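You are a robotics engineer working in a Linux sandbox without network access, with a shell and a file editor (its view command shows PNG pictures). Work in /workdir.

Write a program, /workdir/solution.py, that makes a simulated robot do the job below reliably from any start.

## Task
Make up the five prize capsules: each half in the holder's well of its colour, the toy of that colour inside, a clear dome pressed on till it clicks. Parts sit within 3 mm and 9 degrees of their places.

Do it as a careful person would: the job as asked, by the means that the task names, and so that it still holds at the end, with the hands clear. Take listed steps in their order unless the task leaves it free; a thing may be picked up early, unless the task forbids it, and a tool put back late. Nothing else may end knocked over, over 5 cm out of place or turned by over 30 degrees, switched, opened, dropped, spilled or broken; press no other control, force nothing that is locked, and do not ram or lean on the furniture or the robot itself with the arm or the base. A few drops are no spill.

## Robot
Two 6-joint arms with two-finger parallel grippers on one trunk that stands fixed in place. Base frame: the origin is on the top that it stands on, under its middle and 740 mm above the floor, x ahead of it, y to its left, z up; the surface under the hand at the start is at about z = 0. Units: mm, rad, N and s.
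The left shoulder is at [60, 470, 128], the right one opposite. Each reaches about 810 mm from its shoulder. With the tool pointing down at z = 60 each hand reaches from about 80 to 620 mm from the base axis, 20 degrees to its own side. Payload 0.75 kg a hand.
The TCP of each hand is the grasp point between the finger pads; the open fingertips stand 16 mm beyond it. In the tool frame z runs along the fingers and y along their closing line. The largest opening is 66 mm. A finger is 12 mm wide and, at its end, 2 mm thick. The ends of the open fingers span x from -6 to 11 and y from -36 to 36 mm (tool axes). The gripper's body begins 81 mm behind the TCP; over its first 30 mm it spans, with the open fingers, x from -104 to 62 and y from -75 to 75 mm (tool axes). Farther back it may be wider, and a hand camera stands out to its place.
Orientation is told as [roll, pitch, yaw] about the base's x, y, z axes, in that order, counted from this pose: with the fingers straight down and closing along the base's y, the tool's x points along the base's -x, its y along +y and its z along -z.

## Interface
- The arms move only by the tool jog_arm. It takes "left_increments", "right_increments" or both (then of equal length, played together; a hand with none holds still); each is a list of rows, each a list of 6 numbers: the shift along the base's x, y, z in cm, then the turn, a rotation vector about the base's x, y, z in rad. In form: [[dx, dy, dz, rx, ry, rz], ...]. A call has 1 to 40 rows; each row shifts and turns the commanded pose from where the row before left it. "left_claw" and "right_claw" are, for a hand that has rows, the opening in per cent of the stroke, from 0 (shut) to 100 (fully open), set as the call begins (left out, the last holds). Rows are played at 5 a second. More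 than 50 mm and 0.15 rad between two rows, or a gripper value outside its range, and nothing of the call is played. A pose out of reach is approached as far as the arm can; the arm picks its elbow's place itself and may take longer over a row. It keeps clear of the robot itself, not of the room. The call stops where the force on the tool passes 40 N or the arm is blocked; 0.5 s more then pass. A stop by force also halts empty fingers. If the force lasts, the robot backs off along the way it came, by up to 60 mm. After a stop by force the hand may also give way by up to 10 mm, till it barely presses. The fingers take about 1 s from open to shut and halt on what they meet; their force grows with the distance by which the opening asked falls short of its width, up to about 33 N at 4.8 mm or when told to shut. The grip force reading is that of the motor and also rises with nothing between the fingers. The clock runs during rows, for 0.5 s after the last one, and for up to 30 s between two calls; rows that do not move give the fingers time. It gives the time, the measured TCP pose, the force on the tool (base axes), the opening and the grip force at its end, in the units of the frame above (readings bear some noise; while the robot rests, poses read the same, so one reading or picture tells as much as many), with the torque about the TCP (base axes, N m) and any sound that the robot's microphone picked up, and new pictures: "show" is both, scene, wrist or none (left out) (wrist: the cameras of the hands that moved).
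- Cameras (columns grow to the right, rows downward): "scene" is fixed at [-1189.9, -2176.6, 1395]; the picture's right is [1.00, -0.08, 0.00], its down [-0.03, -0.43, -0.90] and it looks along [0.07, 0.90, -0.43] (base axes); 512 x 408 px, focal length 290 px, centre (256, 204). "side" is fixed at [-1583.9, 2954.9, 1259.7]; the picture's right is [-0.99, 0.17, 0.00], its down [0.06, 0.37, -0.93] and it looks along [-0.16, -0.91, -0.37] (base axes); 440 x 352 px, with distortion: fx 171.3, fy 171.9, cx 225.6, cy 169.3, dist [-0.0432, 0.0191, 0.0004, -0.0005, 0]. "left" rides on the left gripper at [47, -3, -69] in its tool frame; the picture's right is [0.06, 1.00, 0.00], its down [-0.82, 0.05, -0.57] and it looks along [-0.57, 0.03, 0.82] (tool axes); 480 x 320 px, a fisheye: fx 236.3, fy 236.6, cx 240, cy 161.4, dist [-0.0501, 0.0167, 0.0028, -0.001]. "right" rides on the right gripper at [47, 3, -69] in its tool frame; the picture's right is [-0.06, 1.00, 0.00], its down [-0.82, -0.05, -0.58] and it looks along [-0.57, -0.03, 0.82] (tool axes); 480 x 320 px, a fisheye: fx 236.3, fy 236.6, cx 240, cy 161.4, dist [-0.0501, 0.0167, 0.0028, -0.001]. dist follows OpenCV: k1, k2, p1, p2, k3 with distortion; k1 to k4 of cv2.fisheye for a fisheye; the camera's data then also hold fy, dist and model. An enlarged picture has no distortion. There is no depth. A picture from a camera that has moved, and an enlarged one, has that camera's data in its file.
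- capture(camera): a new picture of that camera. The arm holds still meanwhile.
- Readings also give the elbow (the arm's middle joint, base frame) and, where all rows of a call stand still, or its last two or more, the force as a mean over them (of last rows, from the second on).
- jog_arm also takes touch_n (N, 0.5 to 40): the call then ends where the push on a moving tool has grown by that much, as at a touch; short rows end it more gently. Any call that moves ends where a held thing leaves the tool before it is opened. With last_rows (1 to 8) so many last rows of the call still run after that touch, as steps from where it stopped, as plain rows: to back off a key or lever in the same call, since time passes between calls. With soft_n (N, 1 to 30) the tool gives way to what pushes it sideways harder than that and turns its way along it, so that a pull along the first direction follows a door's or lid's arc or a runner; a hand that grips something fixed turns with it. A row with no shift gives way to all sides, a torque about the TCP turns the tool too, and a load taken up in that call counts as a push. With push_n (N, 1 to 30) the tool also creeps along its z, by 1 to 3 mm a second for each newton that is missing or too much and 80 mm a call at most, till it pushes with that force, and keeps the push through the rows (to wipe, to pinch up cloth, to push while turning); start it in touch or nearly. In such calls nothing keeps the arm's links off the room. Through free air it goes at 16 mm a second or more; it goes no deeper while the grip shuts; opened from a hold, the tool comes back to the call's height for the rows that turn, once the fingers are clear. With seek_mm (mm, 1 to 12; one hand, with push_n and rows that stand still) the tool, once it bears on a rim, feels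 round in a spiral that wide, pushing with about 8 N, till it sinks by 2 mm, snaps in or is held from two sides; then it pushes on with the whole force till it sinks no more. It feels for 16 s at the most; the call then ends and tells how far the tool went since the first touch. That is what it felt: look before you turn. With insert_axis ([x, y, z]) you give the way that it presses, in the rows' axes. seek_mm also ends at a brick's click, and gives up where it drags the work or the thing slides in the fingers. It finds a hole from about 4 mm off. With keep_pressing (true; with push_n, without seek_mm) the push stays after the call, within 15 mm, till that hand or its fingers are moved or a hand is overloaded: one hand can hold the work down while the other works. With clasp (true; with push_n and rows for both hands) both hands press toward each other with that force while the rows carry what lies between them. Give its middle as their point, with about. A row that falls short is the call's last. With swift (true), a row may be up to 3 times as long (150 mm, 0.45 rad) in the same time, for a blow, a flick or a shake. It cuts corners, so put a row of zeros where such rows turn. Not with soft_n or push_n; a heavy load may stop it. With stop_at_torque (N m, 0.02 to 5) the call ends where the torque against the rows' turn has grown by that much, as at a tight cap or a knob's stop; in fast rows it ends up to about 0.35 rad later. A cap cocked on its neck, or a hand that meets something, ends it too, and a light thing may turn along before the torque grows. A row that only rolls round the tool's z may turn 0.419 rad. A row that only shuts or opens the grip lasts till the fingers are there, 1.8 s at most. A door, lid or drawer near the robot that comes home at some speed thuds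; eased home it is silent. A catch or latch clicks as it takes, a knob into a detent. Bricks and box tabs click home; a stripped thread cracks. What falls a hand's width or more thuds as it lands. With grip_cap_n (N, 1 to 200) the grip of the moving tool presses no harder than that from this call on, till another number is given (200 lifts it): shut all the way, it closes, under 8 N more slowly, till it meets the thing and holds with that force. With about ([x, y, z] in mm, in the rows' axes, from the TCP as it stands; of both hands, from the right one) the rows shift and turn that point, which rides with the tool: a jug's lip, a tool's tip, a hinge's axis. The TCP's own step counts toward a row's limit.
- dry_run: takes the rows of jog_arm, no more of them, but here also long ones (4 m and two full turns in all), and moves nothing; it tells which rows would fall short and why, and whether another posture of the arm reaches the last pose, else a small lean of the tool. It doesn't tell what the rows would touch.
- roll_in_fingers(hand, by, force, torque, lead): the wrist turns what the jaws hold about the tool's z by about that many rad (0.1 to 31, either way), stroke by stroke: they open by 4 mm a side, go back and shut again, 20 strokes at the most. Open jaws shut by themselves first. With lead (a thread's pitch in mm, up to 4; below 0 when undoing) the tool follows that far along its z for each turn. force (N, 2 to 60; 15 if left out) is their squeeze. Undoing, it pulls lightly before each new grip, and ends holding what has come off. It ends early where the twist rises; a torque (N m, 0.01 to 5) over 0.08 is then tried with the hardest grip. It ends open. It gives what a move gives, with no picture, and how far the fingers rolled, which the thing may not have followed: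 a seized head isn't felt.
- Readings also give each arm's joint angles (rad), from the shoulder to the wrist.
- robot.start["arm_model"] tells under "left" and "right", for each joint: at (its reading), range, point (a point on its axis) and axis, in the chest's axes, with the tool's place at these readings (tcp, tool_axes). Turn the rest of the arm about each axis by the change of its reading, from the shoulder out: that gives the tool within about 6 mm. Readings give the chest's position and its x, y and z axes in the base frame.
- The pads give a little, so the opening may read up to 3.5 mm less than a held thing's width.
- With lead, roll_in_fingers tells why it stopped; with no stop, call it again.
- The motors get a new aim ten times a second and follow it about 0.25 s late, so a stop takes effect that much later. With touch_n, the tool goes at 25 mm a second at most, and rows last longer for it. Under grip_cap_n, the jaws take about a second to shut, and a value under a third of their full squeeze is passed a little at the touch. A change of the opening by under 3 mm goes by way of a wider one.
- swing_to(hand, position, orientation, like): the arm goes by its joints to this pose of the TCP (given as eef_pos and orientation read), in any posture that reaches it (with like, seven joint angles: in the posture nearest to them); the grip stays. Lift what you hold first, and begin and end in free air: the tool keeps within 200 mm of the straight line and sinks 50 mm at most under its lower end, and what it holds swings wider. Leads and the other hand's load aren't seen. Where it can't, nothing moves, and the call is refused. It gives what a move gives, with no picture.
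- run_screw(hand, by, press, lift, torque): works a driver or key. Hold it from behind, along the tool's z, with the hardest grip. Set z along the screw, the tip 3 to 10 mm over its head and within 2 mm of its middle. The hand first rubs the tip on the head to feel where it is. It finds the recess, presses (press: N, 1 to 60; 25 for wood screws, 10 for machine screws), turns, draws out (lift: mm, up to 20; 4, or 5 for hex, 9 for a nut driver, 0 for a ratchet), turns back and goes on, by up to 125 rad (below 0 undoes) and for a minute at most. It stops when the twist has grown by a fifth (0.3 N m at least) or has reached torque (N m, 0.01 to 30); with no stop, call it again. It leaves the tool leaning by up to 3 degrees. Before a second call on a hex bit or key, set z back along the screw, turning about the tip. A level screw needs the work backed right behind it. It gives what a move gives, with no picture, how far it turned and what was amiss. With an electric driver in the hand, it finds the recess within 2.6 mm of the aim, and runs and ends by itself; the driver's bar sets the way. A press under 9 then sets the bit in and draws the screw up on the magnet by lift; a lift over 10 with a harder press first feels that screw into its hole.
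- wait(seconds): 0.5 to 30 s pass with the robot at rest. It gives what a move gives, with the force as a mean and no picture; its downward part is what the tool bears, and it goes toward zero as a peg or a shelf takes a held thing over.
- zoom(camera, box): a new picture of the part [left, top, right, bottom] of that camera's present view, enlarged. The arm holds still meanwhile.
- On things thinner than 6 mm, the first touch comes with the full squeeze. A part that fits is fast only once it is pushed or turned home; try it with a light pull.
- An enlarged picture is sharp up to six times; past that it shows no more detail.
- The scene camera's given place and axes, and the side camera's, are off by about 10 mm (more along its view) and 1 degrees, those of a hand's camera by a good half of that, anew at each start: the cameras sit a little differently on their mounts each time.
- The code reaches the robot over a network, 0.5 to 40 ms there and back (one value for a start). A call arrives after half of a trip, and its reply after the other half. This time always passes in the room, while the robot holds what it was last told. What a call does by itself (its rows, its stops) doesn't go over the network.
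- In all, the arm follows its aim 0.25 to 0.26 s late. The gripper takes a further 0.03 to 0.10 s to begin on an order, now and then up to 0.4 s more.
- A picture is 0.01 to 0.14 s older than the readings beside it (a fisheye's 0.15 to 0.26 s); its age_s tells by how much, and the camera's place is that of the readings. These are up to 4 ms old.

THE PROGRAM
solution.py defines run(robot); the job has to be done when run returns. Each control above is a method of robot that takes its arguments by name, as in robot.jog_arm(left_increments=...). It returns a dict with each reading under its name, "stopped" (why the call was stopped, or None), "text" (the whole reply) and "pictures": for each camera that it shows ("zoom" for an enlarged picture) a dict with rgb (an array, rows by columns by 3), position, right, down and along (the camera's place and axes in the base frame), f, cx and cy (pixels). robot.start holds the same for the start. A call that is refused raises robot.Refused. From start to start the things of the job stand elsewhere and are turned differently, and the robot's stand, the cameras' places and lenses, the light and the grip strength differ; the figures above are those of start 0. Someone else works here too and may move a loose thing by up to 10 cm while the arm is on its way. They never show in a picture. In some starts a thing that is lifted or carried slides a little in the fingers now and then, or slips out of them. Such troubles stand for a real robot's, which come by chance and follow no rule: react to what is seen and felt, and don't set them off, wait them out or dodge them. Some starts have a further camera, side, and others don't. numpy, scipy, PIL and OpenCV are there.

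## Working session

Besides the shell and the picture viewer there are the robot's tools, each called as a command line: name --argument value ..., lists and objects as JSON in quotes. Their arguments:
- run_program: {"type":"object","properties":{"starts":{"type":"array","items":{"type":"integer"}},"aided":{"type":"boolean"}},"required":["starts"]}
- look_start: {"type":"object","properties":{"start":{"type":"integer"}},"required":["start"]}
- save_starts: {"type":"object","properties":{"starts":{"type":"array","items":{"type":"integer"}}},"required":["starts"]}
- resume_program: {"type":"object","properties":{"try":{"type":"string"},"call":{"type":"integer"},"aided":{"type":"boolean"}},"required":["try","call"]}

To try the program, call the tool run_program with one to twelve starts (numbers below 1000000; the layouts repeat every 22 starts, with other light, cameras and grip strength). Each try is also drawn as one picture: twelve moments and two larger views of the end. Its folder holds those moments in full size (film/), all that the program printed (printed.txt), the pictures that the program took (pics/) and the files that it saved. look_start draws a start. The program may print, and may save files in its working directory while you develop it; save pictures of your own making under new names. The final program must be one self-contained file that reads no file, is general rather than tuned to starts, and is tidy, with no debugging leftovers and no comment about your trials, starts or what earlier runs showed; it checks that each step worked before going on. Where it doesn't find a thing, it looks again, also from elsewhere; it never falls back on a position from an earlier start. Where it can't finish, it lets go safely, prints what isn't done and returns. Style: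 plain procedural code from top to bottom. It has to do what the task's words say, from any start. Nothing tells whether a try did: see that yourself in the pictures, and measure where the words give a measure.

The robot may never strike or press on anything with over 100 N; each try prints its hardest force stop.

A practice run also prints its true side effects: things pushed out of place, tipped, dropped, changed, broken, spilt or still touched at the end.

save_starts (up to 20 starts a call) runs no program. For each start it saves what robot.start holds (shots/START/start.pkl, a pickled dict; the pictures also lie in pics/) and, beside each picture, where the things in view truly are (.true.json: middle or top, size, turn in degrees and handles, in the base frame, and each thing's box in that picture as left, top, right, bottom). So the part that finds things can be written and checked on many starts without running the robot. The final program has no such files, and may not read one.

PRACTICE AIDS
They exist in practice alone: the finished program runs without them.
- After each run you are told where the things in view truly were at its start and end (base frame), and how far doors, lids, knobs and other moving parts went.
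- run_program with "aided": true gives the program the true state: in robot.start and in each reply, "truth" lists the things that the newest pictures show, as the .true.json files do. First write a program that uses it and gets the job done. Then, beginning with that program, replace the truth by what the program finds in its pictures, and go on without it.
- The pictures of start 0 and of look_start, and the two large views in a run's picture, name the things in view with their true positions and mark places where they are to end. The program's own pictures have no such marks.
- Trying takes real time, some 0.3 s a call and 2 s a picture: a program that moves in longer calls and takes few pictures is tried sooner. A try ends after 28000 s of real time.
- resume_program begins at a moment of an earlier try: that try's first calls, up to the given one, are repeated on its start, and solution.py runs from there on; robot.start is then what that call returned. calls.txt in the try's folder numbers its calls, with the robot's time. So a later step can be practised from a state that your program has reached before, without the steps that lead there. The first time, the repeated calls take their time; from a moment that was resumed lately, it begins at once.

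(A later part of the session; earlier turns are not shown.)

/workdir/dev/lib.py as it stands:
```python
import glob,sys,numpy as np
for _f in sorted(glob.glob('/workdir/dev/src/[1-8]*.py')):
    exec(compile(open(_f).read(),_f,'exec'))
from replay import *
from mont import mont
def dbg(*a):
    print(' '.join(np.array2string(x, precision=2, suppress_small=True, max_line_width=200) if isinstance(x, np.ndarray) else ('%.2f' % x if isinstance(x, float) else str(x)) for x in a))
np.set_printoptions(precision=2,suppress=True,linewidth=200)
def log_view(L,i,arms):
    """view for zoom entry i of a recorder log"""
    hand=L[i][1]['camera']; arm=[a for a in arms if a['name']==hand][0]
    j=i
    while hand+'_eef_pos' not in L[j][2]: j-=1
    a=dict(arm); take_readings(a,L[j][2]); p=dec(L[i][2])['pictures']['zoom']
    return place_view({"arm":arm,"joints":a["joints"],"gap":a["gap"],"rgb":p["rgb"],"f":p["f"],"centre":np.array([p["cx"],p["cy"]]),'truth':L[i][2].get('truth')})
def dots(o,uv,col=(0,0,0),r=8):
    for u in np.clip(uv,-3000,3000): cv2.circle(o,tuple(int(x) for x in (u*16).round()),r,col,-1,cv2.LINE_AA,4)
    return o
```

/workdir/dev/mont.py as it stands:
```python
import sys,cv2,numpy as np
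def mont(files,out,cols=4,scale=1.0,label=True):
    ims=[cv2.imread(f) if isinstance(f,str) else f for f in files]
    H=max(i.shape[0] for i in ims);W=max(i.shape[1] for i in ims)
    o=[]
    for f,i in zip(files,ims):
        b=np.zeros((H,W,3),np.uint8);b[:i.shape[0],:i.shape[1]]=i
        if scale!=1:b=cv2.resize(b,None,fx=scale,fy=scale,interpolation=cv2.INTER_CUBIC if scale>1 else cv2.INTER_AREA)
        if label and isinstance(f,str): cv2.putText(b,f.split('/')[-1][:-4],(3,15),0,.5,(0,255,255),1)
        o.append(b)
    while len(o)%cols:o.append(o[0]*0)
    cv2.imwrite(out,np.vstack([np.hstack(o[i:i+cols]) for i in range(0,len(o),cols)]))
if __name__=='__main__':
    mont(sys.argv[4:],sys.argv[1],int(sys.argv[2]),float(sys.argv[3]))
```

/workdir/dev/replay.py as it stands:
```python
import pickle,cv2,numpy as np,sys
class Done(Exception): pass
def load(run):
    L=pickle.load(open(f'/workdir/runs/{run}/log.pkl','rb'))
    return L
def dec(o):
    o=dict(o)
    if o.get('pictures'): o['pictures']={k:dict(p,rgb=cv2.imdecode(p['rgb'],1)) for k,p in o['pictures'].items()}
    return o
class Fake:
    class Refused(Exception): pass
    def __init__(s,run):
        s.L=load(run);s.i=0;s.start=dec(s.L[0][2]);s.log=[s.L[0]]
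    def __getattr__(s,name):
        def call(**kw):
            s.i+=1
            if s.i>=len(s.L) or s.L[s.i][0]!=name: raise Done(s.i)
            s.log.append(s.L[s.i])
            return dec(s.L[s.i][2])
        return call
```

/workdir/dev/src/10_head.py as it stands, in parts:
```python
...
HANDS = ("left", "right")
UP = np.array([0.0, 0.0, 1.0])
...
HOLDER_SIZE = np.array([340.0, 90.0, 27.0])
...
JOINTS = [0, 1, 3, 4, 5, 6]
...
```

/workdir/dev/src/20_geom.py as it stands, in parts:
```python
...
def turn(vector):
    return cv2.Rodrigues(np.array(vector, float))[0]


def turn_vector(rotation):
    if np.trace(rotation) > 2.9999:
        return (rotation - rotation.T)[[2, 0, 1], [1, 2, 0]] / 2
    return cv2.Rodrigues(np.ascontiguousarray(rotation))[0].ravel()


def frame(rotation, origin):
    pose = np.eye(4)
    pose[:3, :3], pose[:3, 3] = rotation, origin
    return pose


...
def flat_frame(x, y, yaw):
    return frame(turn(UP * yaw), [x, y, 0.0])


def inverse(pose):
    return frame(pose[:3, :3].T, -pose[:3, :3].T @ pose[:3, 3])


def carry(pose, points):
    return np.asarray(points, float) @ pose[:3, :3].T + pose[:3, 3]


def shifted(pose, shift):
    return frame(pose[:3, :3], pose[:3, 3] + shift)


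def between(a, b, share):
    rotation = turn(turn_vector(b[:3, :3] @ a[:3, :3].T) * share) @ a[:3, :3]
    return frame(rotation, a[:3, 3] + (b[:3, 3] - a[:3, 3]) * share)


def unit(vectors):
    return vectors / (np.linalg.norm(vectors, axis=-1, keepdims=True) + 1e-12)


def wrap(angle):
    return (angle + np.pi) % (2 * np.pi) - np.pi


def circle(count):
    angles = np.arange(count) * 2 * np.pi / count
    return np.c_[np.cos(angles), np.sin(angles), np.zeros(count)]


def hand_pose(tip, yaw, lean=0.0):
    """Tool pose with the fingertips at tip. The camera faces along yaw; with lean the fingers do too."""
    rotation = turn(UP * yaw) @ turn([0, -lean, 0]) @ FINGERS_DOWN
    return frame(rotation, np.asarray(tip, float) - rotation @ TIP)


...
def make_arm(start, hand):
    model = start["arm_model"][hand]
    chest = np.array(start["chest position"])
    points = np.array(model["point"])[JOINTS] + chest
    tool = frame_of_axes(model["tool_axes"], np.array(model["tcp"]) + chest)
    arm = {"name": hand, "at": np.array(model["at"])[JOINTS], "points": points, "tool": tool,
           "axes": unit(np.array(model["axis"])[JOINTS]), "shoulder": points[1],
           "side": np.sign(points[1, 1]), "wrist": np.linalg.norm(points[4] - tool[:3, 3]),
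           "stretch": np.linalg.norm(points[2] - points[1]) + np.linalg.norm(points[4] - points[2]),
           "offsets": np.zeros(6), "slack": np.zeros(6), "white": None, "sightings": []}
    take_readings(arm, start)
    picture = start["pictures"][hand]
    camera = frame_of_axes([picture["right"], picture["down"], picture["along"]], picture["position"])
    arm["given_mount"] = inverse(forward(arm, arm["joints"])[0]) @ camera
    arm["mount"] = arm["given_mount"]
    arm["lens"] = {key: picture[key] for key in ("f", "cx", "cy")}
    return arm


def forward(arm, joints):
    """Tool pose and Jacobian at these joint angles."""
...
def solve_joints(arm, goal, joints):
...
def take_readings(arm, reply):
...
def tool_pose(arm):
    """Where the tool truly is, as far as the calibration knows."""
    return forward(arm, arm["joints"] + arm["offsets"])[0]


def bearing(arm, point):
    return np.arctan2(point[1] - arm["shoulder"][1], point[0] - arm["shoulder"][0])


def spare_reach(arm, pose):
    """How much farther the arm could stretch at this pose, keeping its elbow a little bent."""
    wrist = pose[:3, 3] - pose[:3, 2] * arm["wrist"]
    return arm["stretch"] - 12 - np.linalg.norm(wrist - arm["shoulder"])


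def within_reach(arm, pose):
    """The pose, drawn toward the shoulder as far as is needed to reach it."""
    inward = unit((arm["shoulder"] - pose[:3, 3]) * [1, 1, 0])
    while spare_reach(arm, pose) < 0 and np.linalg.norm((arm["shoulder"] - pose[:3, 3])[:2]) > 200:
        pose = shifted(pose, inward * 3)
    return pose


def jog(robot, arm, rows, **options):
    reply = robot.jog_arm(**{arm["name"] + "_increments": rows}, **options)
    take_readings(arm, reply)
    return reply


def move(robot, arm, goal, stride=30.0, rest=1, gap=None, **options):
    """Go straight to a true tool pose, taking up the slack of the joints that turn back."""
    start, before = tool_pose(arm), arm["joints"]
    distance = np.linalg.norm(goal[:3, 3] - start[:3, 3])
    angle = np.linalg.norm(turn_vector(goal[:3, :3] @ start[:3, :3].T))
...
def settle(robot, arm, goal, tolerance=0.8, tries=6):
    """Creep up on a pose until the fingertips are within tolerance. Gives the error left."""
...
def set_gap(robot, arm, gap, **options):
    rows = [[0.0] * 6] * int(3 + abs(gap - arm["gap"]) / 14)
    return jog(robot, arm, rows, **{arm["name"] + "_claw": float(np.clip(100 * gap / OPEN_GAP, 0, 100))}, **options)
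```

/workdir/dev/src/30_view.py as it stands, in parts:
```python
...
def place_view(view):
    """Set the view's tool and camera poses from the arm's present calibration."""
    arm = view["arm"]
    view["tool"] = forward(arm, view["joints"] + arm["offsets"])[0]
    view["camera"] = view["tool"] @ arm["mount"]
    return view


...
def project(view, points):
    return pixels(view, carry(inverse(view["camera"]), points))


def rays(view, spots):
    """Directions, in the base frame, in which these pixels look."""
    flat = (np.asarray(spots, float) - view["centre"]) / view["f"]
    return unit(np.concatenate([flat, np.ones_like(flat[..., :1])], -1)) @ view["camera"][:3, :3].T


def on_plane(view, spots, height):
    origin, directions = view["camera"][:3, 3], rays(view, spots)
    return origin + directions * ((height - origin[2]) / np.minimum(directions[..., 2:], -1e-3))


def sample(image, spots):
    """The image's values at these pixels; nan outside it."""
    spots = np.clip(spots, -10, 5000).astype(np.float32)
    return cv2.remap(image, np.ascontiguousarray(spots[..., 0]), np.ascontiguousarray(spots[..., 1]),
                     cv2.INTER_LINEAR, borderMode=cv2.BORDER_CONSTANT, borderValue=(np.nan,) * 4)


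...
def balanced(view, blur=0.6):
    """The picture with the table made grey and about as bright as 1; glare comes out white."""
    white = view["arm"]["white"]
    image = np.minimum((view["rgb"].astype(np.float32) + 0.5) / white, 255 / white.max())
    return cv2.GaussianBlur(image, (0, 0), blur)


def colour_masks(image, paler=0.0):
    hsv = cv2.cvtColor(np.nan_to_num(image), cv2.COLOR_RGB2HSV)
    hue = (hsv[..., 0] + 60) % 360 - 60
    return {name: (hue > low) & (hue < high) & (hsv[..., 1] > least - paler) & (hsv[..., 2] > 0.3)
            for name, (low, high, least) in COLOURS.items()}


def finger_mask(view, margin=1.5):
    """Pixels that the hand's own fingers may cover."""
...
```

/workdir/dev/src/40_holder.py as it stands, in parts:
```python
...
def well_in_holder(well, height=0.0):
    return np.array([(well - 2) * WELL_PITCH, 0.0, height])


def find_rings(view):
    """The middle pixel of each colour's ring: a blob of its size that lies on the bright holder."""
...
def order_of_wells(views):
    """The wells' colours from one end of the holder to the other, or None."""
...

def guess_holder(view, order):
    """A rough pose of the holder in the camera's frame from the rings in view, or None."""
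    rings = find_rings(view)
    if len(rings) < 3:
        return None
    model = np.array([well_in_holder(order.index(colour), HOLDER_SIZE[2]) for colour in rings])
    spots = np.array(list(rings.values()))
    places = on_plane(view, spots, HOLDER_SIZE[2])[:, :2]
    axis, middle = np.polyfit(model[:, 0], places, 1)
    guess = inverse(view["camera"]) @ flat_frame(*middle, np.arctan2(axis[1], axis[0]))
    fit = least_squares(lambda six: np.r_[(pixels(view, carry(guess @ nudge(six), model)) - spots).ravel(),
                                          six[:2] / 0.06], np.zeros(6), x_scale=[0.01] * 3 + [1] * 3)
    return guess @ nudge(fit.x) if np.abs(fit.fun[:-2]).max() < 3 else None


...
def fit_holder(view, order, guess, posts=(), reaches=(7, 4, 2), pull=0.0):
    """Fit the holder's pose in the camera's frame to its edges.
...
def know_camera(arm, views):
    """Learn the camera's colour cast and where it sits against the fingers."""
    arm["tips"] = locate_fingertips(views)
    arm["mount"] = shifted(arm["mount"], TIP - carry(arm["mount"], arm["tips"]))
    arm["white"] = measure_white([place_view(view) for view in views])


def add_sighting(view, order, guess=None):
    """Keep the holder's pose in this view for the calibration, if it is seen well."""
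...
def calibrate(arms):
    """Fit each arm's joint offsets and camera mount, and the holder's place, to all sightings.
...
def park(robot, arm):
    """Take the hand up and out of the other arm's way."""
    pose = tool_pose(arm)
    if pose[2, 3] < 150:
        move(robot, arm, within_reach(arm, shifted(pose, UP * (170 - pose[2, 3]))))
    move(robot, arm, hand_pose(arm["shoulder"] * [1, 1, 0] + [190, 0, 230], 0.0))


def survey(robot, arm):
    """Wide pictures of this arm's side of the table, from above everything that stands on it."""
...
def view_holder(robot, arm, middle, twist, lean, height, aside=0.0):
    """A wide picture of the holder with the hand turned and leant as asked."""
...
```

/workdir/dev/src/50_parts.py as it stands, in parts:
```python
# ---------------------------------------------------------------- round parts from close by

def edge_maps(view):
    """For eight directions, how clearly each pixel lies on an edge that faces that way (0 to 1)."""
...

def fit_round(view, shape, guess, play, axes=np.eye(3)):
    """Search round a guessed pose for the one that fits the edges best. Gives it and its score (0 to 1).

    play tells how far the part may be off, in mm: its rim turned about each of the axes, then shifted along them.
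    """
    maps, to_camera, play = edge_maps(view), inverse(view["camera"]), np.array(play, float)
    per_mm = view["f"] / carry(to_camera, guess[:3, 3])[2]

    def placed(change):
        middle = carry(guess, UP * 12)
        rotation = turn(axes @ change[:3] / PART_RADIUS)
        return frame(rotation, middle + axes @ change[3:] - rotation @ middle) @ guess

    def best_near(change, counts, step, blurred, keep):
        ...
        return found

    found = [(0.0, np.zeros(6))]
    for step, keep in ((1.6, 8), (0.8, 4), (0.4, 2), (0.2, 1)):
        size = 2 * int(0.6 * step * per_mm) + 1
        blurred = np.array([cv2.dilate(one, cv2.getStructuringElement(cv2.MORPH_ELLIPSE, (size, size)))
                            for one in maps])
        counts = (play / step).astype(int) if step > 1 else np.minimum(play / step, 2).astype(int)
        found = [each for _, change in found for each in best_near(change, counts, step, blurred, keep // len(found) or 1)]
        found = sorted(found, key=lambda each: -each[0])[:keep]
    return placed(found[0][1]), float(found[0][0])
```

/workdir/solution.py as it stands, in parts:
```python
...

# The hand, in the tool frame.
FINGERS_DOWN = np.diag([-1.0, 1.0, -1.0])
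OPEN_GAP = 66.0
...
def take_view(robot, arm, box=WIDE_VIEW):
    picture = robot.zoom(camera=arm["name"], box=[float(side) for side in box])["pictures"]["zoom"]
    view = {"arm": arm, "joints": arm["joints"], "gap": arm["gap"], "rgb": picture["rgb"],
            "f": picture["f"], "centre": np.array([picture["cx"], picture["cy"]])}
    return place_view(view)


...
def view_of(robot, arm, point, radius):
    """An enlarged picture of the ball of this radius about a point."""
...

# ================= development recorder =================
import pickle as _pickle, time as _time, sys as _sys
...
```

View /workdir/v/a.png

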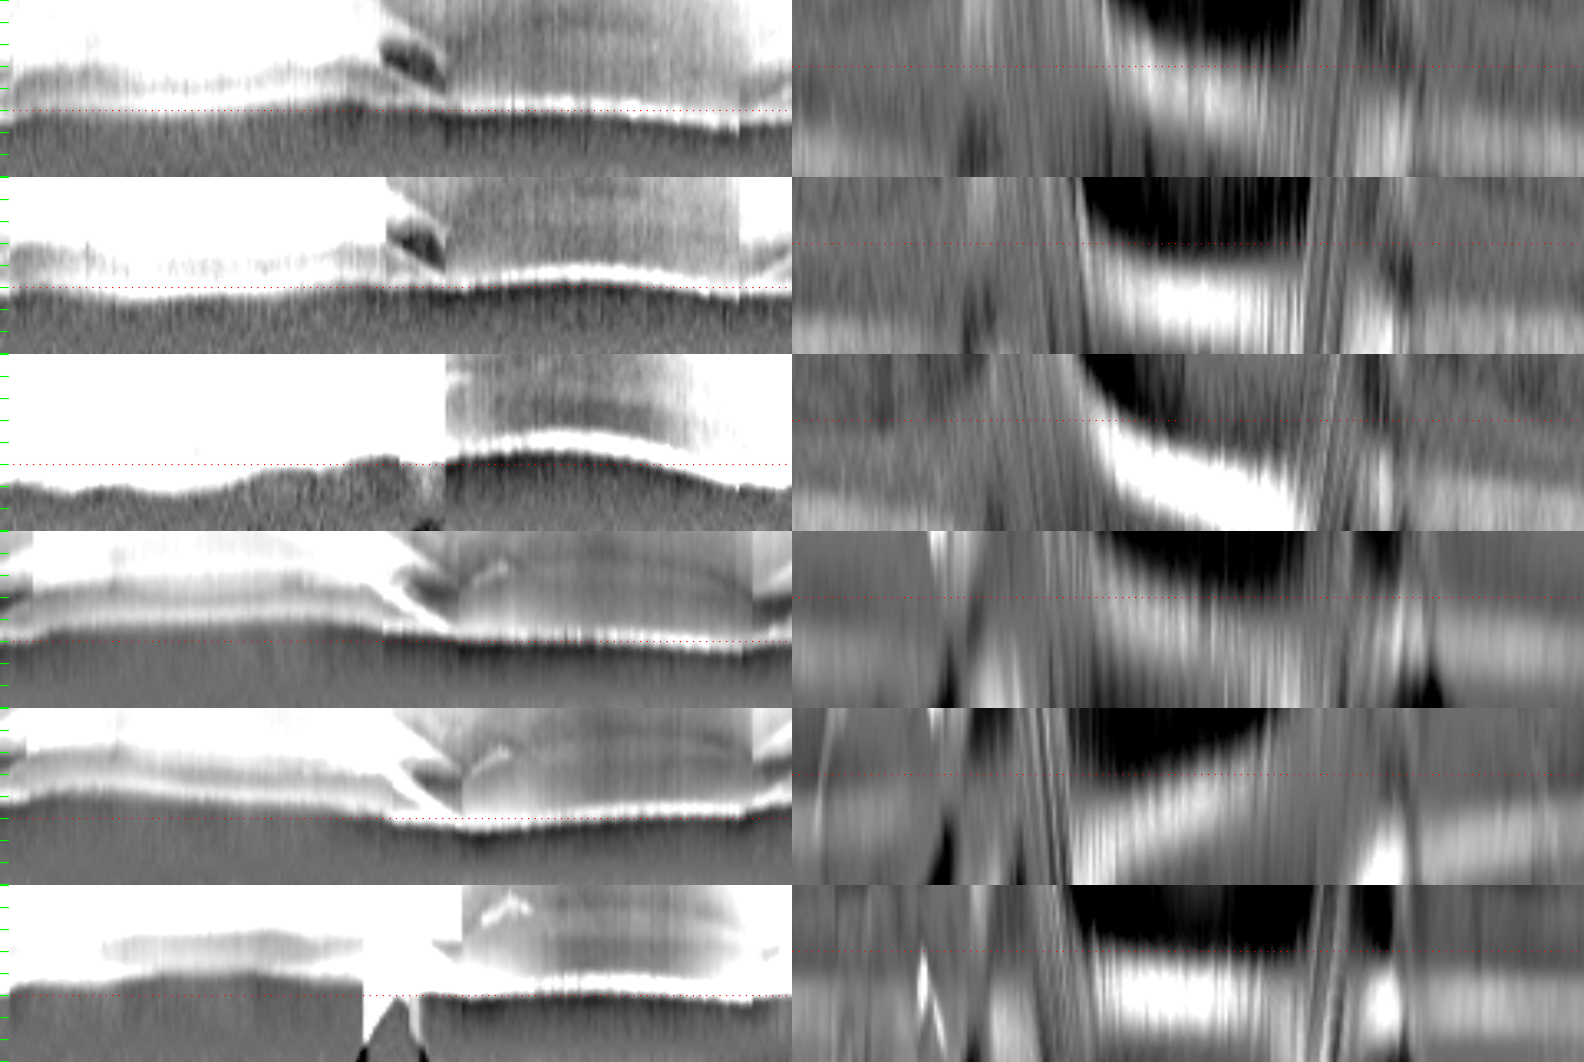

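```bash
cd /workdir/dev; cat > t8.py <<'E'
exec(open('lib.py').read())
import pickle,json,glob
st=pickle.load(open('../shots/0/start.pkl','rb'))
for h in HANDS: print(np.array(st['arm_model'][h]['range']).tolist(), st['arm_model'][h]['at'])
arm=make_arm(st,'left'); print(arm['points'],arm['stretch'])
R=np.array(st['arm_model']['left']['range'])[JOINTS]
q=arm['joints']
for z in (3,100,230):
  q=arm['joints']
  for r in (300,250,200,170,140,110,80):
    p=hand_pose([60+r,470,z],0); p0=forward(arm,q)[0]
    for s in np.linspace(.1,1,10): q=solve_joints(arm,between(p0,p,s),q)
    print(z,r,q,((q<R[:,0])|(q>R[:,1])).any())
for s in range(22):
    T={}
    for f in glob.glob(f'../shots/{s}/pics/*.true.json'):
        for t in json.load(open(f))['things']: T[(t['name'],*t['centre'])]=t
    P=np.array([t['centre'][:2] for t in T.values() if t['name'].startswith(('toy','capsule h','capsule d')) and 'holder' not in t['name']])
    d=np.minimum(np.linalg.norm(P-[60,470],axis=1),np.linalg.norm(P-[60,-470],axis=1))
    print(s,len(P),'near sh',d.min().round(),P[d.argmin()],'far',d.max().round(),'stand',np.linalg.norm(P,axis=1).min().round(),'xmin',P[P[:,0].argmin()],set(t['name'] for t in T.values() if not t['name'].startswith(('toy','caps'))))
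E
python3 t8.py
```

```text
[[-3.05433, 3.05433], [-1.81514, 1.22173], [0.0, 0.0], [0.03491, 3.10669], [-3.05433, 3.05433], [-1.8326, 2.19911], [-3.05433, 3.05433]] [0.86638, 0.07627, 0.0, 1.24826, 0.00209, 1.83294, 0.86289]
[[-3.05433, 3.05433], [-1.81514, 1.22173], [0.0, 0.0], [0.03491, 3.10669], [-3.05433, 3.05433], [-1.8326, 2.19911], [-3.05433, 3.05433]] [0.95033, 0.5236, 0.0, 0.85469, 0.0014, 1.77989, 0.94649]
[[ 60.1 470.   80. ]
 [ 60.1 470.  128. ]
 [113.4 407.3 422.6]
 [239.  259.5 471.4]
 [301.8 185.6 495.7]
 [300.5 186.7 391. ]] 605.8597483211347
3 300 [ 0.    0.08  2.24 -0.    0.82 -0.  ] False
3 250 [ 0.   -0.06  2.42 -0.    0.78 -0.  ] False
3 200 [ 0.   -0.22  2.59 -0.    0.77 -0.  ] False
3 170 [ 0.   -0.32  2.68 -0.    0.78 -0.  ] False
3 140 [ 0.   -0.45  2.77 -0.    0.82 -0.  ] False
3 110 [ 0.   -0.59  2.86 -0.    0.88 -0.  ] False
3 80 [ 0.   -0.78  2.93 -0.    0.99 -0.  ] False
100 300 [ 0.   -0.11  2.08 -0.    1.17 -0.  ] False
100 250 [ 0.   -0.27  2.25 -0.    1.17 -0.  ] False
100 200 [ 0.   -0.45  2.39 -0.    1.2  -0.  ] False
100 170 [ 0.   -0.57  2.47 -0.    1.24 -0.  ] False
100 140 [ 0.   -0.7   2.54 -0.    1.3  -0.  ] False
100 110 [ 0.   -0.83  2.6  -0.    1.38 -0.  ] False
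100 80 [ 0.   -0.98  2.65 -0.    1.48 -0.  ] False
230 300 [ 0.   -0.19  1.72 -0.    1.61 -0.  ] False
230 250 [ 0.   -0.35  1.87 -0.    1.62 -0.  ] False
230 200 [ 0.   -0.52  2.   -0.    1.66 -0.  ] False
230 170 [ 0.   -0.62  2.06 -0.    1.7  -0.  ] False
230 140 [ 0.   -0.72  2.11 -0.    1.75 -0.  ] False
230 110 [ 0.   -0.82  2.16 -0.    1.81 -0.  ] False
230 80 [ 0.   -0.93  2.19 -0.    1.88 -0.  ] False
0 15 near sh 235.0 [225. 303.] far 596.0 stand 303.0 xmin [225. 303.] set()
1 14 near sh 319.0 [331. 301.] far 582.0 stand 178.0 xmin [ 139. -111.] {'leaflet'}
2 15 near sh 153.0 [212. 484.] far 621.0 stand 178.0 xmin [169.  55.] set()
3 15 near sh 235.0 [169. 262.] far 602.0 stand 129.0 xmin [128.  14.] set()
4 15 near sh 187.0 [154. 308.] far 537.0 stand 139.0 xmin [ 44. 241.] set()
5 15 near sh 226.0 [279. 416.] far 674.0 stand 222.0 xmin [ 141. -199.] set()
6 14 near sh 248.0 [ 296. -394.] far 593.0 stand 156.0 xmin [143.  62.] {'leaflet'}
7 14 near sh 182.0 [ 101. -293.] far 564.0 stand 141.0 xmin [ 101. -293.] {'leaflet'}
8 15 near sh 166.0 [205. 390.] far 618.0 stand 115.0 xmin [108.  78.] set()
9 14 near sh 307.0 [ 301. -280.] far 586.0 stand 134.0 xmin [108. -80.] {'leaflet'}
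10 15 near sh 190.0 [  74. -281.] far 591.0 stand 259.0 xmin [  74. -281.] set()
11 15 near sh 215.0 [186. 296.] far 637.0 stand 262.0 xmin [ 166. -203.] set()
12 12 near sh 170.0 [137. 318.] far 530.0 stand 310.0 xmin [137. 318.] {'leaflet'}
13 15 near sh 163.0 [178. 358.] far 548.0 stand 93.0 xmin [84. 41.] set()
14 14 near sh 140.0 [139. 355.] far 599.0 stand 200.0 xmin [103. 183.] {'leaflet'}
15 14 near sh 209.0 [ 162. -288.] far 592.0 stand 154.0 xmin [141.  63.] {'leaflet'}
16 15 near sh 205.0 [161. 292.] far 579.0 stand 194.0 xmin [161. 292.] set()
17 14 near sh 171.0 [ 112. -307.] far 619.0 stand 327.0 xmin [ 112. -307.] {'leaflet'}
18 14 near sh 211.0 [265. 419.] far 620.0 stand 161.0 xmin [ 138. -196.] {'leaflet'}
19 15 near sh 296.0 [ 230. -228.] far 639.0 stand 152.0 xmin [127.  99.] set()
20 15 near sh 189.0 [ 116. -290.] far 566.0 stand 270.0 xmin [ 116. -290.] set()
21 15 near sh 286.0 [290. 300.] far 682.0 stand 207.0 xmin [ 191. -133.] set()
```

```bash
cd /workdir/dev; cat > src/60_map.py <<'E'
# ---------------------------------------------------------------- what stands where

def is_table(image):
    top, bottom = image.max(-1), image.min(-1)
    return (top - bottom < 0.17 * top) & (bottom > 0.42) & (top < 1.55)


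def top_view(view, height):
    """The picture laid on the map's grid at this height (nan where unseen), and how slantwise it sees each cell."""
    image = balanced(view)
    image[finger_mask(view) > 0] = np.nan
    eye = view["camera"][:3, 3]
    slant = np.linalg.norm(GRID[..., :2] - eye[:2], axis=2) / (eye[2] - height)
    top = sample(image, project(view, GRID + UP * height))
    top[slant > 1.8] = np.nan
    return top, slant


def on_holder(world, places, margin=0.0):
    return (np.abs(carry(inverse(world["holder"]), places)[..., :2]) < HOLDER_SIZE[:2] / 2 + margin).all(-1)


def find_coloured(view):
    """The halves and toys that stand free on the table in this view."""
    image, fingers, eye = balanced(view), finger_mask(view), view["camera"][:3, 3]
    table, found = is_table(image), []
    for colour, mask in colour_masks(image, 0.05).items():
        mask = cv2.morphologyEx(mask.astype(np.uint8), cv2.MORPH_CLOSE, np.ones((3, 3)))
        for contour in cv2.findContours(mask, cv2.RETR_EXTERNAL, cv2.CHAIN_APPROX_NONE)[0]:
            spots = contour[:, 0]
            if len(spots) < 10 or spots.min() < 2 or spots.max() > 477 or fingers[spots[:, 1], spots[:, 0]].any():
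                continue
            directions = rays(view, spots)
            place = on_plane(view, project(view, eye + 100 * unit(directions.mean(0))), 12.0)
            slant, distance = np.linalg.norm((place - eye)[:2]) / (eye[2] - 12), np.linalg.norm(place - eye)
            across = unit(np.cross(place - eye, view["camera"][:3, 1]))
            flat = np.c_[directions @ across, directions @ np.cross(unit(place - eye), across)] * distance
            size = np.sqrt(cv2.contourArea(cv2.convexHull(flat.astype(np.float32))) * 4 / np.pi)
            blob = cv2.fillConvexPoly(np.zeros_like(mask), cv2.convexHull(contour), 1)
            rim = cv2.dilate(blob, np.ones((11, 11))) - cv2.dilate(blob, np.ones((5, 5)))
            if slant < 1.5 and 12 < size < 68 and table[rim > 0].mean() > 0.55:
                found.append((size, {"kind": "half" if size > 38 else "toy", "colour": colour,
                                     "place": place * [1, 1, 0], "doubt": distance * (1 + slant)}))
    parts = []
    for _, part in sorted(found, key=lambda each: -each[0]):
        if all(np.linalg.norm(part["place"] - other["place"]) > (32 if other["kind"] == "half" else 16)
               for other in parts):
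            parts.append(part)
    return parts


def find_domes(view):
    """Discs of a dome's size that are lighter than the table on all sides."""
    top, slant = top_view(view, 10.0)
    grey = np.where(is_table(top), np.log(top.mean(2)), np.nan).astype(np.float32)
    grey = np.where(top.max(2) - top.min(2) < 0.17 * top.max(2), np.log(top.mean(2)), grey)
    cells = np.dstack(np.meshgrid(np.arange(grey.shape[1]), np.arange(grey.shape[0])))
    steps = []
    for way in circle(16)[:, :2] / GRID_STEP:
        inner = np.fmax(sample(grey, cells + way * 16), sample(grey, cells + way * 21))
        steps.append(inner - sample(grey, cells + way * 32))
    score = np.nan_to_num(np.clip(steps, -0.1, 0.1), nan=-0.03).mean(0)
    score[~(slant < 1.1) | ~(np.nan_to_num(cv2.medianBlur(top.mean(2), 5)) < 1.7)] = 0
    score = cv2.GaussianBlur(score.astype(np.float32), (0, 0), 1.0)
    peaks = np.argwhere((score > 0.04) & (score == cv2.dilate(score, np.ones((21, 21)))))
    return [{"kind": "dome", "colour": None, "place": GRID[i, j].copy(), "score": score[i, j],
             "doubt": (view["camera"][2, 3] - 10) * (1 + slant[i, j]) ** 2 * 0.08 / score[i, j]} for i, j in peaks]


def map_tall_things(views):
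    """Each cell's distance from whatever else covers the table, such as the leaflet; below zero inside."""
    steepest, covered = np.full(GRID.shape[:2], 9.0), np.zeros(GRID.shape[:2], np.uint8)
    for view in views:
        top, slant = top_view(view, 0.0)
        better = ~np.isnan(top[..., 0]) & (slant < steepest)
        steepest[better], covered[better] = slant[better], ~is_table(top[better])
    return covered


E
python3 - <<'E'
p='src/10_head.py'; s=open(p).read()
s=s.rstrip('\n')+'''

# The map of the table.
GRID_STEP = 3.0
GRID = np.dstack(np.meshgrid(np.arange(-60, 840, GRID_STEP), np.arange(-660, 661, GRID_STEP), 0.0, indexing="ij")).reshape(300, 441, 3)


'''
open(p,'w').write(s)
E
cat > t9.py <<'E'
exec(open('lib.py').read())
import pickle,time
arms,holder,order,V=pickle.load(open('s22.pkl','rb'))
views=[place_view(v) for v in V['left'][:8]+V['right'][:8]]
t=time.time()
for v in views:
    print([(p['kind'][0]+p['colour'][0],*p['place'][:2].round().astype(int).tolist()) for p in find_coloured(v)],[(*p['place'][:2].round().astype(int).tolist(),round(float(p['score']),3)) for p in find_domes(v)])
print(time.time()-t)
best=np.full(GRID.shape[:2],9.);mos=np.zeros(GRID.shape)
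for v in views:
    top,sl=top_view(v,0.); b=~np.isnan(top[...,0])&(sl<best); best[b]=sl[b]; mos[b]=top[b]
c=map_tall_things(views)
f=lambda a:np.ascontiguousarray(a[::-1,::-1])
mont([f(np.clip(mos*110,0,255).astype(np.uint8)[...,::-1]),f(cv2.cvtColor(c*255,cv2.COLOR_GRAY2BGR))],'../v/a.png',2,2)
E
python3 t9.py
```

```text
[('hp', 226, 297), ('hb', 304, 423), ('hg', 496, 53), ('tg', 404, 43)] [(165, 324, 0.047), (168, 393, 0.06), (171, 534, 0.055), (189, 477, 0.046), (207, 627, 0.041), (264, 354, 0.047), (444, 456, 0.1)]
[('hg', 494, 56), ('tb', 530, 146), ('tr', 478, 254), ('tg', 410, 45)] [(348, 525, 0.041), (411, 96, 0.064), (444, 459, 0.096), (480, 312, 0.099), (555, 192, 0.043), (558, 111, 0.041)]
[('hy', 443, -51), ('hg', 494, 58), ('tr', 479, 254), ('tb', 531, 146), ('tg', 410, 44)] [(414, 96, 0.062), (480, 315, 0.095), (558, 69, 0.047), (558, 102, 0.048), (561, 189, 0.051)]
[('hy', 447, -49), ('hg', 498, 62), ('hr', 417, -287), ('tr', 481, 251), ('tb', 534, 146), ('tg', 411, 40)] [(405, -123, 0.047), (411, 87, 0.058), (417, 192, 0.043), (456, 18, 0.056), (465, 120, 0.042), (483, 318, 0.099), (540, -114, 0.099), (555, -48, 0.042), (558, 24, 0.045), (558, 96, 0.059), (618, 177, 0.041)]
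[('hp', 231, 304), ('hr', 420, -289), ('hg', 502, 62), ('tp', 284, -209), ('tb', 535, 145), ('ty', 264, -158), ('tg', 410, 37)] [(186, 84, 0.05), (237, 60, 0.045), (285, 264, 0.053), (312, -171, 0.046), (321, -273, 0.044), (354, 375, 0.045), (414, 84, 0.061), (459, 12, 0.052), (558, 21, 0.05), (558, 102, 0.049)]
[('hp', 233, 303), ('hy', 452, -50), ('hg', 504, 61), ('tb', 534, 144), ('tg', 406, 34)] [(60, 87, 0.042), (78, -57, 0.043), (78, 42, 0.048), (177, 264, 0.045), (231, -63, 0.043), (423, 81, 0.056), (447, 18, 0.056)]
[('hp', 231, 300), ('tp', 281, -210), ('ty', 260, -161)] [(3, 27, 0.074), (30, 102, 0.042), (87, -33, 0.042), (138, 333, 0.04), (234, 0, 0.05), (276, 252, 0.047)]
[('hp', 232, 300), ('hy', 451, -54), ('hg', 503, 56), ('tr', 477, 251), ('tb', 531, 145), ('tg', 405, 38)] [(-24, -45, 0.054), (-3, 30, 0.074), (102, 231, 0.042), (168, 279, 0.041), (171, 387, 0.051), (186, 471, 0.042), (282, 255, 0.053)]
[('tp', 283, -210), ('ty', 262, -162)] [(93, -594, 0.055), (162, -549, 0.049), (168, -402, 0.065), (312, -168, 0.046), (324, -291, 0.096), (402, -138, 0.041)]
[('hr', 418, -276)] [(501, -183, 0.098), (540, -99, 0.099), (648, -441, 0.048)]
[('hy', 446, -40), ('hg', 496, 72)] [(408, -93, 0.041), (501, -186, 0.095), (537, -102, 0.098), (558, -159, 0.043), (672, -309, 0.046), (729, -276, 0.04)]
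[('hy', 448, -45), ('hg', 498, 67), ('tb', 533, 146), ('tg', 412, 30), ('tr', 481, 247)] [(411, 81, 0.057), (456, 18, 0.043), (474, -330, 0.04), (501, -189, 0.099), (516, 3, 0.04), (537, -108, 0.1), (555, 27, 0.044)]
[('hy', 448, -47), ('tp', 284, -209), ('ty', 263, -161), ('tg', 408, 33)] [(237, -69, 0.049), (312, -168, 0.06), (324, -300, 0.099), (504, -186, 0.088), (540, -108, 0.1)]
[('hy', 453, -47), ('hg', 504, 65), ('tp', 283, -209), ('ty', 261, -160), ('tb', 536, 147), ('tg', 407, 33)] [(51, 90, 0.041), (78, -57, 0.047), (321, -303, 0.073), (423, 81, 0.052), (444, 18, 0.054)]
[('hr', 424, -284), ('tp', 282, -211), ('ty', 260, -162)] [(66, -114, 0.048), (81, -60, 0.042), (234, -6, 0.044), (327, -300, 0.098)]
[('hr', 423, -281), ('hy', 453, -42), ('tp', 282, -211), ('ty', 262, -163)] [(66, -117, 0.041), (78, -237, 0.049), (78, -63, 0.045), (183, -417, 0.05), (312, -165, 0.049), (321, -294, 0.094)]
5.675955772399902
```

View /workdir/v/a.png

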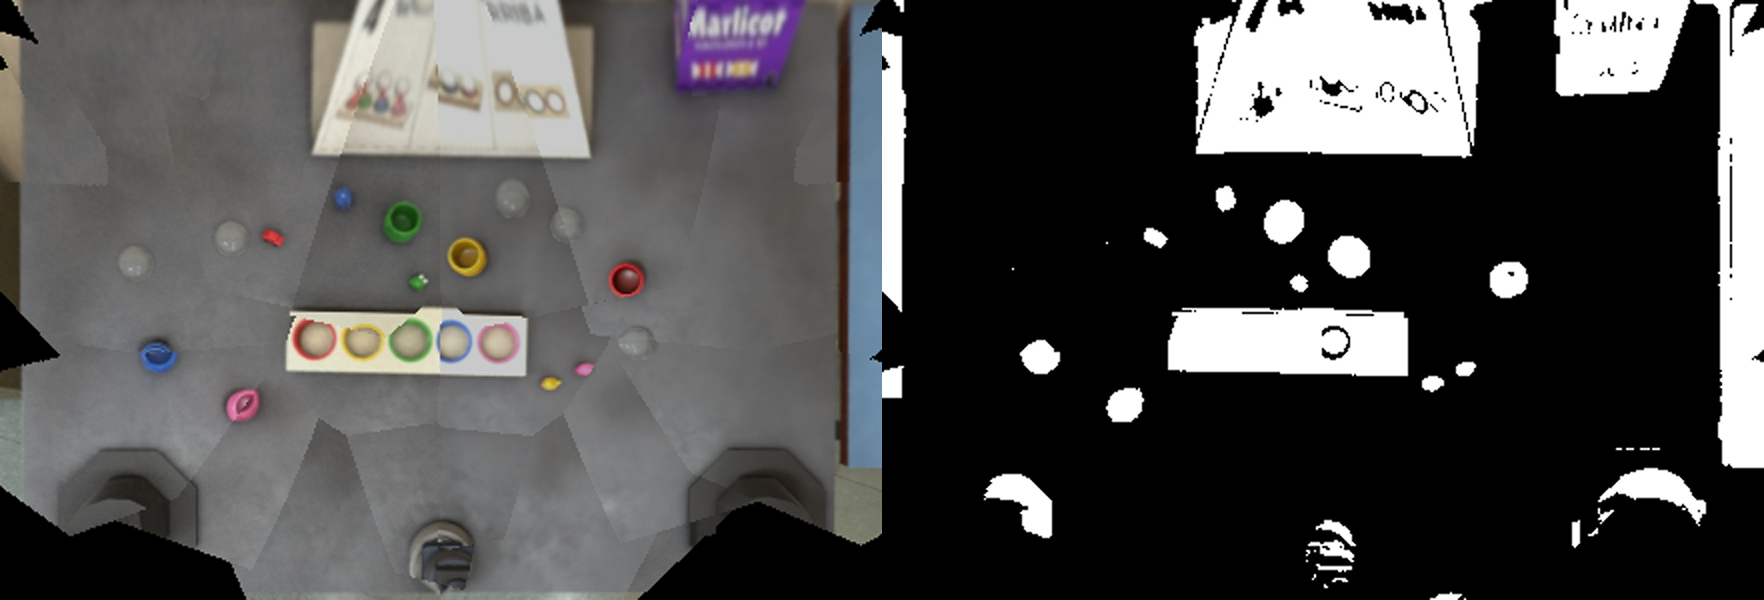

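```bash
cd /workdir/dev; cat > src/10_head.py <<'E'
"""Make up five prize capsules: halves into their wells, toys inside, domes pressed on.

The arms' readings are several degrees off, so each arm first calibrates itself on the
holder with its hand camera. Every part is then found, measured from close by, gripped,
measured again in the fingers and set in its place. Units are mm, rad and N.
"""
import cv2
import numpy as np
from scipy.optimize import least_squares

HANDS = ("left", "right")
UP = np.array([0.0, 0.0, 1.0])

# Colours, once the table is made grey: lowest hue, highest hue, least saturation.
COLOURS = {"red": (-9, 12, 0.5), "yellow": (34, 62, 0.55), "green": (88, 132, 0.38),
           "blue": (212, 232, 0.44), "pink": (-38, -10, 0.33)}

# The holder, in its own frame: x along the row of wells, origin on the table.
HOLDER_SIZE = np.array([340.0, 90.0, 27.0])
WELL_PITCH = 66.0
RING_RADIUS = 30.45

# The parts: radius and height, the height of their foot in a finished capsule, and of the fingertips on them.
STEPS = ("half", "toy", "dome")
PART_SIZE = {"half": (24.7, 32.0), "toy": (16.0, 23.0), "dome": (24.7, 26.0)}
SEAT = {"half": 12.0, "toy": 14.5, "dome": 38.0}
GRIP_HEIGHT = {"half": 17.5, "toy": 5.5, "dome": 3.0}
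MOUTH_RADIUS, MOUTH_HEIGHT = 19.3, 44.0

# The round parts: (radius, height) along their outline, and of further circles that show as edges.
SHAPES = {"half": {"profile": [(21.0, 0), (22.8, 4), (24.2, 8), (24.7, 12), (24.7, 26), (21.8, 31), (20.9, 32)],
                   "lines": [(MOUTH_RADIUS, 32)]},
          "dome": {"profile": [(24.6, 0), (24.6, 12), (24.0, 15.5), (22.6, 19), (19.6, 23), (14.5, 26)],
                   "lines": [(24.6, 0), (24.6, 2)]}}

# The hand, in the tool frame.
FINGERS_DOWN = np.diag([-1.0, 1.0, -1.0])
OPEN_GAP = 66.0
GRIP_FORCE = 15.0
TIP = np.array([2.5, 0.0, 16.0])
JOINTS = [0, 1, 3, 4, 5, 6]
SLACK = np.array([3.2, 10.5, 8.0, 0.0, 4.0, 0.0]) * 1e-3   # half of each joint's dead band
WIDE_VIEW = [60, 0, 420, 320]

# The map of the table.
GRID_STEP = 3.0
GRID = np.moveaxis(np.mgrid[-60:840:GRID_STEP, -660:660:GRID_STEP, 0:1], 0, -1)[:, :, 0]


class Trouble(Exception):
    """A step has not worked."""


E
python3 - <<'E'
p='src/20_geom.py'; s=open(p).read()
s=s.replace('''"white": None, "sightings": []}''','''"white": None, "sightings": [],
           "held": None, "heard": "", "parked": False}''')
s=s.replace('''    reply = robot.jog_arm(**{arm["name"] + "_increments": rows}, **options)
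    take_readings(arm, reply)
    return reply
''','''    reply = robot.jog_arm(**{arm["name"] + "_increments": rows}, **options)
    take_readings(arm, reply)
    arm["heard"] += str(reply.get("heard", ""))
    arm["parked"] = False
    if arm["held"] and arm["gap"] < 0.6 * arm["held"]["gap"]:
        arm["held"] = None
        raise Trouble("it slipped out of the fingers")
    return reply
''')
open(p,'w').write(s)
p='src/50_parts.py'; s=open(p).read()
s=s.replace("change[:3] / PART_RADIUS","change[:3] / 25")
s=s.replace('''        found = [each for _, change in found for each in best_near(change, counts, step, blurred, keep // len(found) or 1)]
''','''        each_keeps = keep // len(found) or 1
        found = [each for _, change in found for each in best_near(change, counts, step, blurred, each_keeps)]
''')
s=s.replace("# ---------------------------------------------------------------- round parts from close by","# ---------------------------------------------------------------- parts from close by")
s+='''def colour_share(view, colour, points):
    """The share of these points that show this colour."""
    return colour_masks(sample(balanced(view), project(view, points)[None]), 0.1)[colour].mean()


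def toy_outline(view, colour, foot):
    """The ground plan of the toy of this colour that stands near foot, or None."""
    image, middle = balanced(view, 1.0), foot + UP * 10
    rows, columns = np.mgrid[0:480, 0:480]
    near = np.linalg.norm(on_plane(view, np.dstack([columns, rows]), middle[2]) - middle, axis=2) < 36
    own = colour_masks(image, 0.1)[colour] & near
    vivid = own | near & (image.min(2) < 0.55 * image.max(2)) & (image.max(2) > 0.5)
    for other, mask in colour_masks(image, 0.1).items():
        vivid &= ~mask | (other == colour)
    vivid = cv2.morphologyEx(vivid.astype(np.uint8), cv2.MORPH_OPEN, np.ones((3, 3)))
    count, labels = cv2.connectedComponents(cv2.dilate(vivid, np.ones((9, 9))))
    if count < 2:
        return None
    blob = (labels == 1 + np.bincount(labels[own], minlength=count)[1:].argmax()) & (vivid > 0)
    outline = on_plane(view, cv2.convexHull(np.argwhere(blob)[:, ::-1].astype(np.int32))[:, 0], middle[2])
    sides = cv2.minAreaRect(outline[:, :2].astype(np.float32))[1]
    if own[blob].mean() < 0.4 or not 11 < min(sides) <= max(sides) < 46:
        return None
    # Seen slantwise, its height makes it look longer along the line of sight.
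    sight = middle - view["camera"][:3, 3]
    way = unit(sight * [1, 1, 0])
    along = outline @ way
    excess = min(8 * np.linalg.norm(sight[:2]) / -sight[2] / np.ptp(along), 0.35)
    return outline - np.outer(along - (along.min() + along.max()) / 2, way) * excess - UP * 10


def middle_of(outline, yaw):
    """The middle of an outline's extent along and across this direction."""
    axes = turn(UP * yaw)
    local = outline @ axes
    return axes @ (local.min(0) + local.max(0)) / 2


'''
open(p,'w').write(s)

p='src/60_map.py'; s=open(p).read()
s=s.replace('''            across = unit(np.cross(place - eye, view["camera"][:3, 1]))''','''            across = unit(np.cross(place - eye, view["camera"][:3, 1]))''')
a=s.index('def find_domes')
s=s[:a]+'''def find_domes(view):
    """Discs of a dome's size that are lighter than the table on all sides."""
    top, slant = top_view(view, 10.0)
    grey = np.where(np.ptp(top, axis=2) < 0.17 * top.max(2), np.log(top.mean(2)), np.nan).astype(np.float32)

    def at(offset):
        return np.roll(grey, -np.round(offset / GRID_STEP).astype(int), (0, 1))

    steps = []
    for way in circle(16)[:, :2]:
        inner, outer = np.fmax(at(way * 15), at(way * 21)), at(way * 32)
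        steps.append(inner - outer - np.fmax(outer - at(way * 42), 0))
    steps = np.sort(np.nan_to_num(np.clip(steps, -0.05, 0.12), nan=-0.02), 0)
    score = steps[:12].mean(0) * (slant < 1.1) * (cv2.medianBlur(np.nan_to_num(top.mean(2), nan=2.0), 5) < 1.7)
    score = cv2.GaussianBlur(score.astype(np.float32), (0, 0), 0.7)
    peaks = np.argwhere((score > 0.035) & (score == cv2.dilate(score, np.ones((21, 21)))))
    return [{"kind": "dome", "colour": None, "place": GRID[i, j].copy(), "score": float(score[i, j]),
             "doubt": view["camera"][2, 3] * (1 + slant[i, j]) ** 2 * (0.1 / score[i, j]) ** 2} for i, j in peaks]


def note_parts(world, view):
    """Bring the list of loose parts up to date from a wide view."""
    for part in find_coloured(view) + find_domes(view):
        if on_holder(world, part["place"], 5.0) or room_from_posts(part["place"][None], world["fixed"]) < 10:
            continue
        same = [known for known in world["parts"] if known["kind"] == part["kind"] and known["colour"] == part["colour"]
                and (part["colour"] or np.linalg.norm(known["place"] - part["place"]) < 35)]
        if not same:
            world["parts"].append(part)
        elif part["doubt"] < same[0]["doubt"] or (part["colour"] and part["doubt"] < 450
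                                                  and np.linalg.norm(same[0]["place"] - part["place"]) > 25):
            same[0].pop("outline", None)
            same[0].update(part)


def forget(world, part):
    world["parts"] = [known for known in world["parts"] if known is not part]


def map_tall_things(world, views):
    """Distance maps of whatever else covers the table, each with its slope: white cards lean away."""
    steepest, mosaic = np.full(GRID.shape[:2], 9.0), np.ones(GRID.shape, np.float32)
    for view in views:
        top, slant = top_view(view, 0.0)
        better = ~np.isnan(top[..., 0]) & (slant < steepest)
        steepest[better], mosaic[better] = slant[better], top[better]
    covered = ~is_table(mosaic) & ~on_holder(world, GRID, 25.0)
    for x, y, radius, _ in world["fixed"] + [(*part["place"][:2], 25, 0) for part in world["parts"]]:
        covered &= np.hypot(GRID[..., 0] - x, GRID[..., 1] - y) > radius + 15
    covered = cv2.morphologyEx(covered.astype(np.uint8), cv2.MORPH_CLOSE, np.ones((5, 5)))
    count, labels = cv2.connectedComponents(cv2.morphologyEx(covered, cv2.MORPH_OPEN, np.ones((5, 5))))
    masks = {0.0: np.zeros_like(covered), 0.33: np.zeros_like(covered)}
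    for label in range(1, count):
        cells = labels == label
        if cells.sum() * GRID_STEP ** 2 > 70 ** 2:
            white = (mosaic[cells].min(1) > 1.3).mean() > 0.35
            masks[0.33 if white else 0.0][cells] = 1
    return [(slope, GRID_STEP * (np.minimum(cv2.distanceTransform(1 - mask, cv2.DIST_L2, 5), 100)
                                 - cv2.distanceTransform(mask, cv2.DIST_L2, 5))) for slope, mask in masks.items()]


def room_from_posts(points, posts):
    """The least distance of points from upright cylinders (x, y, radius, top)."""
    posts = np.array(posts)
    aside = np.linalg.norm(points[:, None, :2] - posts[:, :2], axis=2) - posts[:, 2]
    return np.maximum(aside, points[:, 2:] - posts[:, 3]).min()


def capsule_top(world, well):
    done = world["wells"][well]
    return SEAT["dome"] + PART_SIZE["dome"][1] if "dome" in done else MOUTH_HEIGHT if done else HOLDER_SIZE[2]


def clearance(world, points, work=None):
    """How far these points stay from everything known, except from the place of work."""
    posts = [(*part["place"][:2], *PART_SIZE[part["kind"]]) for part in world["parts"]]
    posts += [(*carry(world["holder"], well_in_holder(well))[:2], 25.0, capsule_top(world, well))
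              for well in range(5) if world["wells"][well]]
    posts = [post for post in posts if work is None or np.hypot(post[0] - work[0], post[1] - work[1]) > 20]
    room = room_from_posts(points, posts + world["fixed"])
    if work is None or not on_holder(world, work):
        local = np.abs(carry(inverse(world["holder"]), points))
        room = min(room, (local - HOLDER_SIZE * [0.5, 0.5, 1]).max(1).min())
    for slope, distance in world["tall"]:
        cells = (points[:, :2] - np.outer(points[:, 2], [slope, 0]) - GRID[0, 0, :2]) / GRID_STEP
        cells = np.clip(cells.round().astype(int), 0, np.array(distance.shape) - 1)
        room = min(room, np.maximum(distance[cells[:, 0], cells[:, 1]], points[:, 2] - 280).min())
    return room


'''
open(p,'w').write(s)

p='src/40_holder.py'; s=open(p).read()
s=s.replace('''    move(robot, arm, hand_pose(arm["shoulder"] * [1, 1, 0] + [190, 0, 230], 0.0))
''','''    move(robot, arm, hand_pose(arm["shoulder"] * [1, 1, 0] + [190, 0, 230], 0.0), stride=45.0)
    arm["parked"] = True
''')
s=s.replace('''def guess_holder(view, order):''','''def guess_holder(view, order, tolerance=3.0):''').replace("np.abs(fit.fun[:-2]).max() < 3 else None","np.abs(fit.fun[:-2]).max() < tolerance else None")
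s+='''def find_order(robot, arms, views):
    """The wells' colours in their order, from more pictures if these do not show the whole holder."""
    for attempt in range(7):
        order = order_of_wells(views)
        if order and sum([add_sighting(view, order) for view in views]):
            return order
        seen = [on_plane(view, spot, HOLDER_SIZE[2]) for view in views for spot in find_rings(view).values()]
        middle = np.median(seen, 0) if seen else np.array([150.0 + 50 * attempt, 0.0, 0.0])
        arm = arms[attempt % 2]
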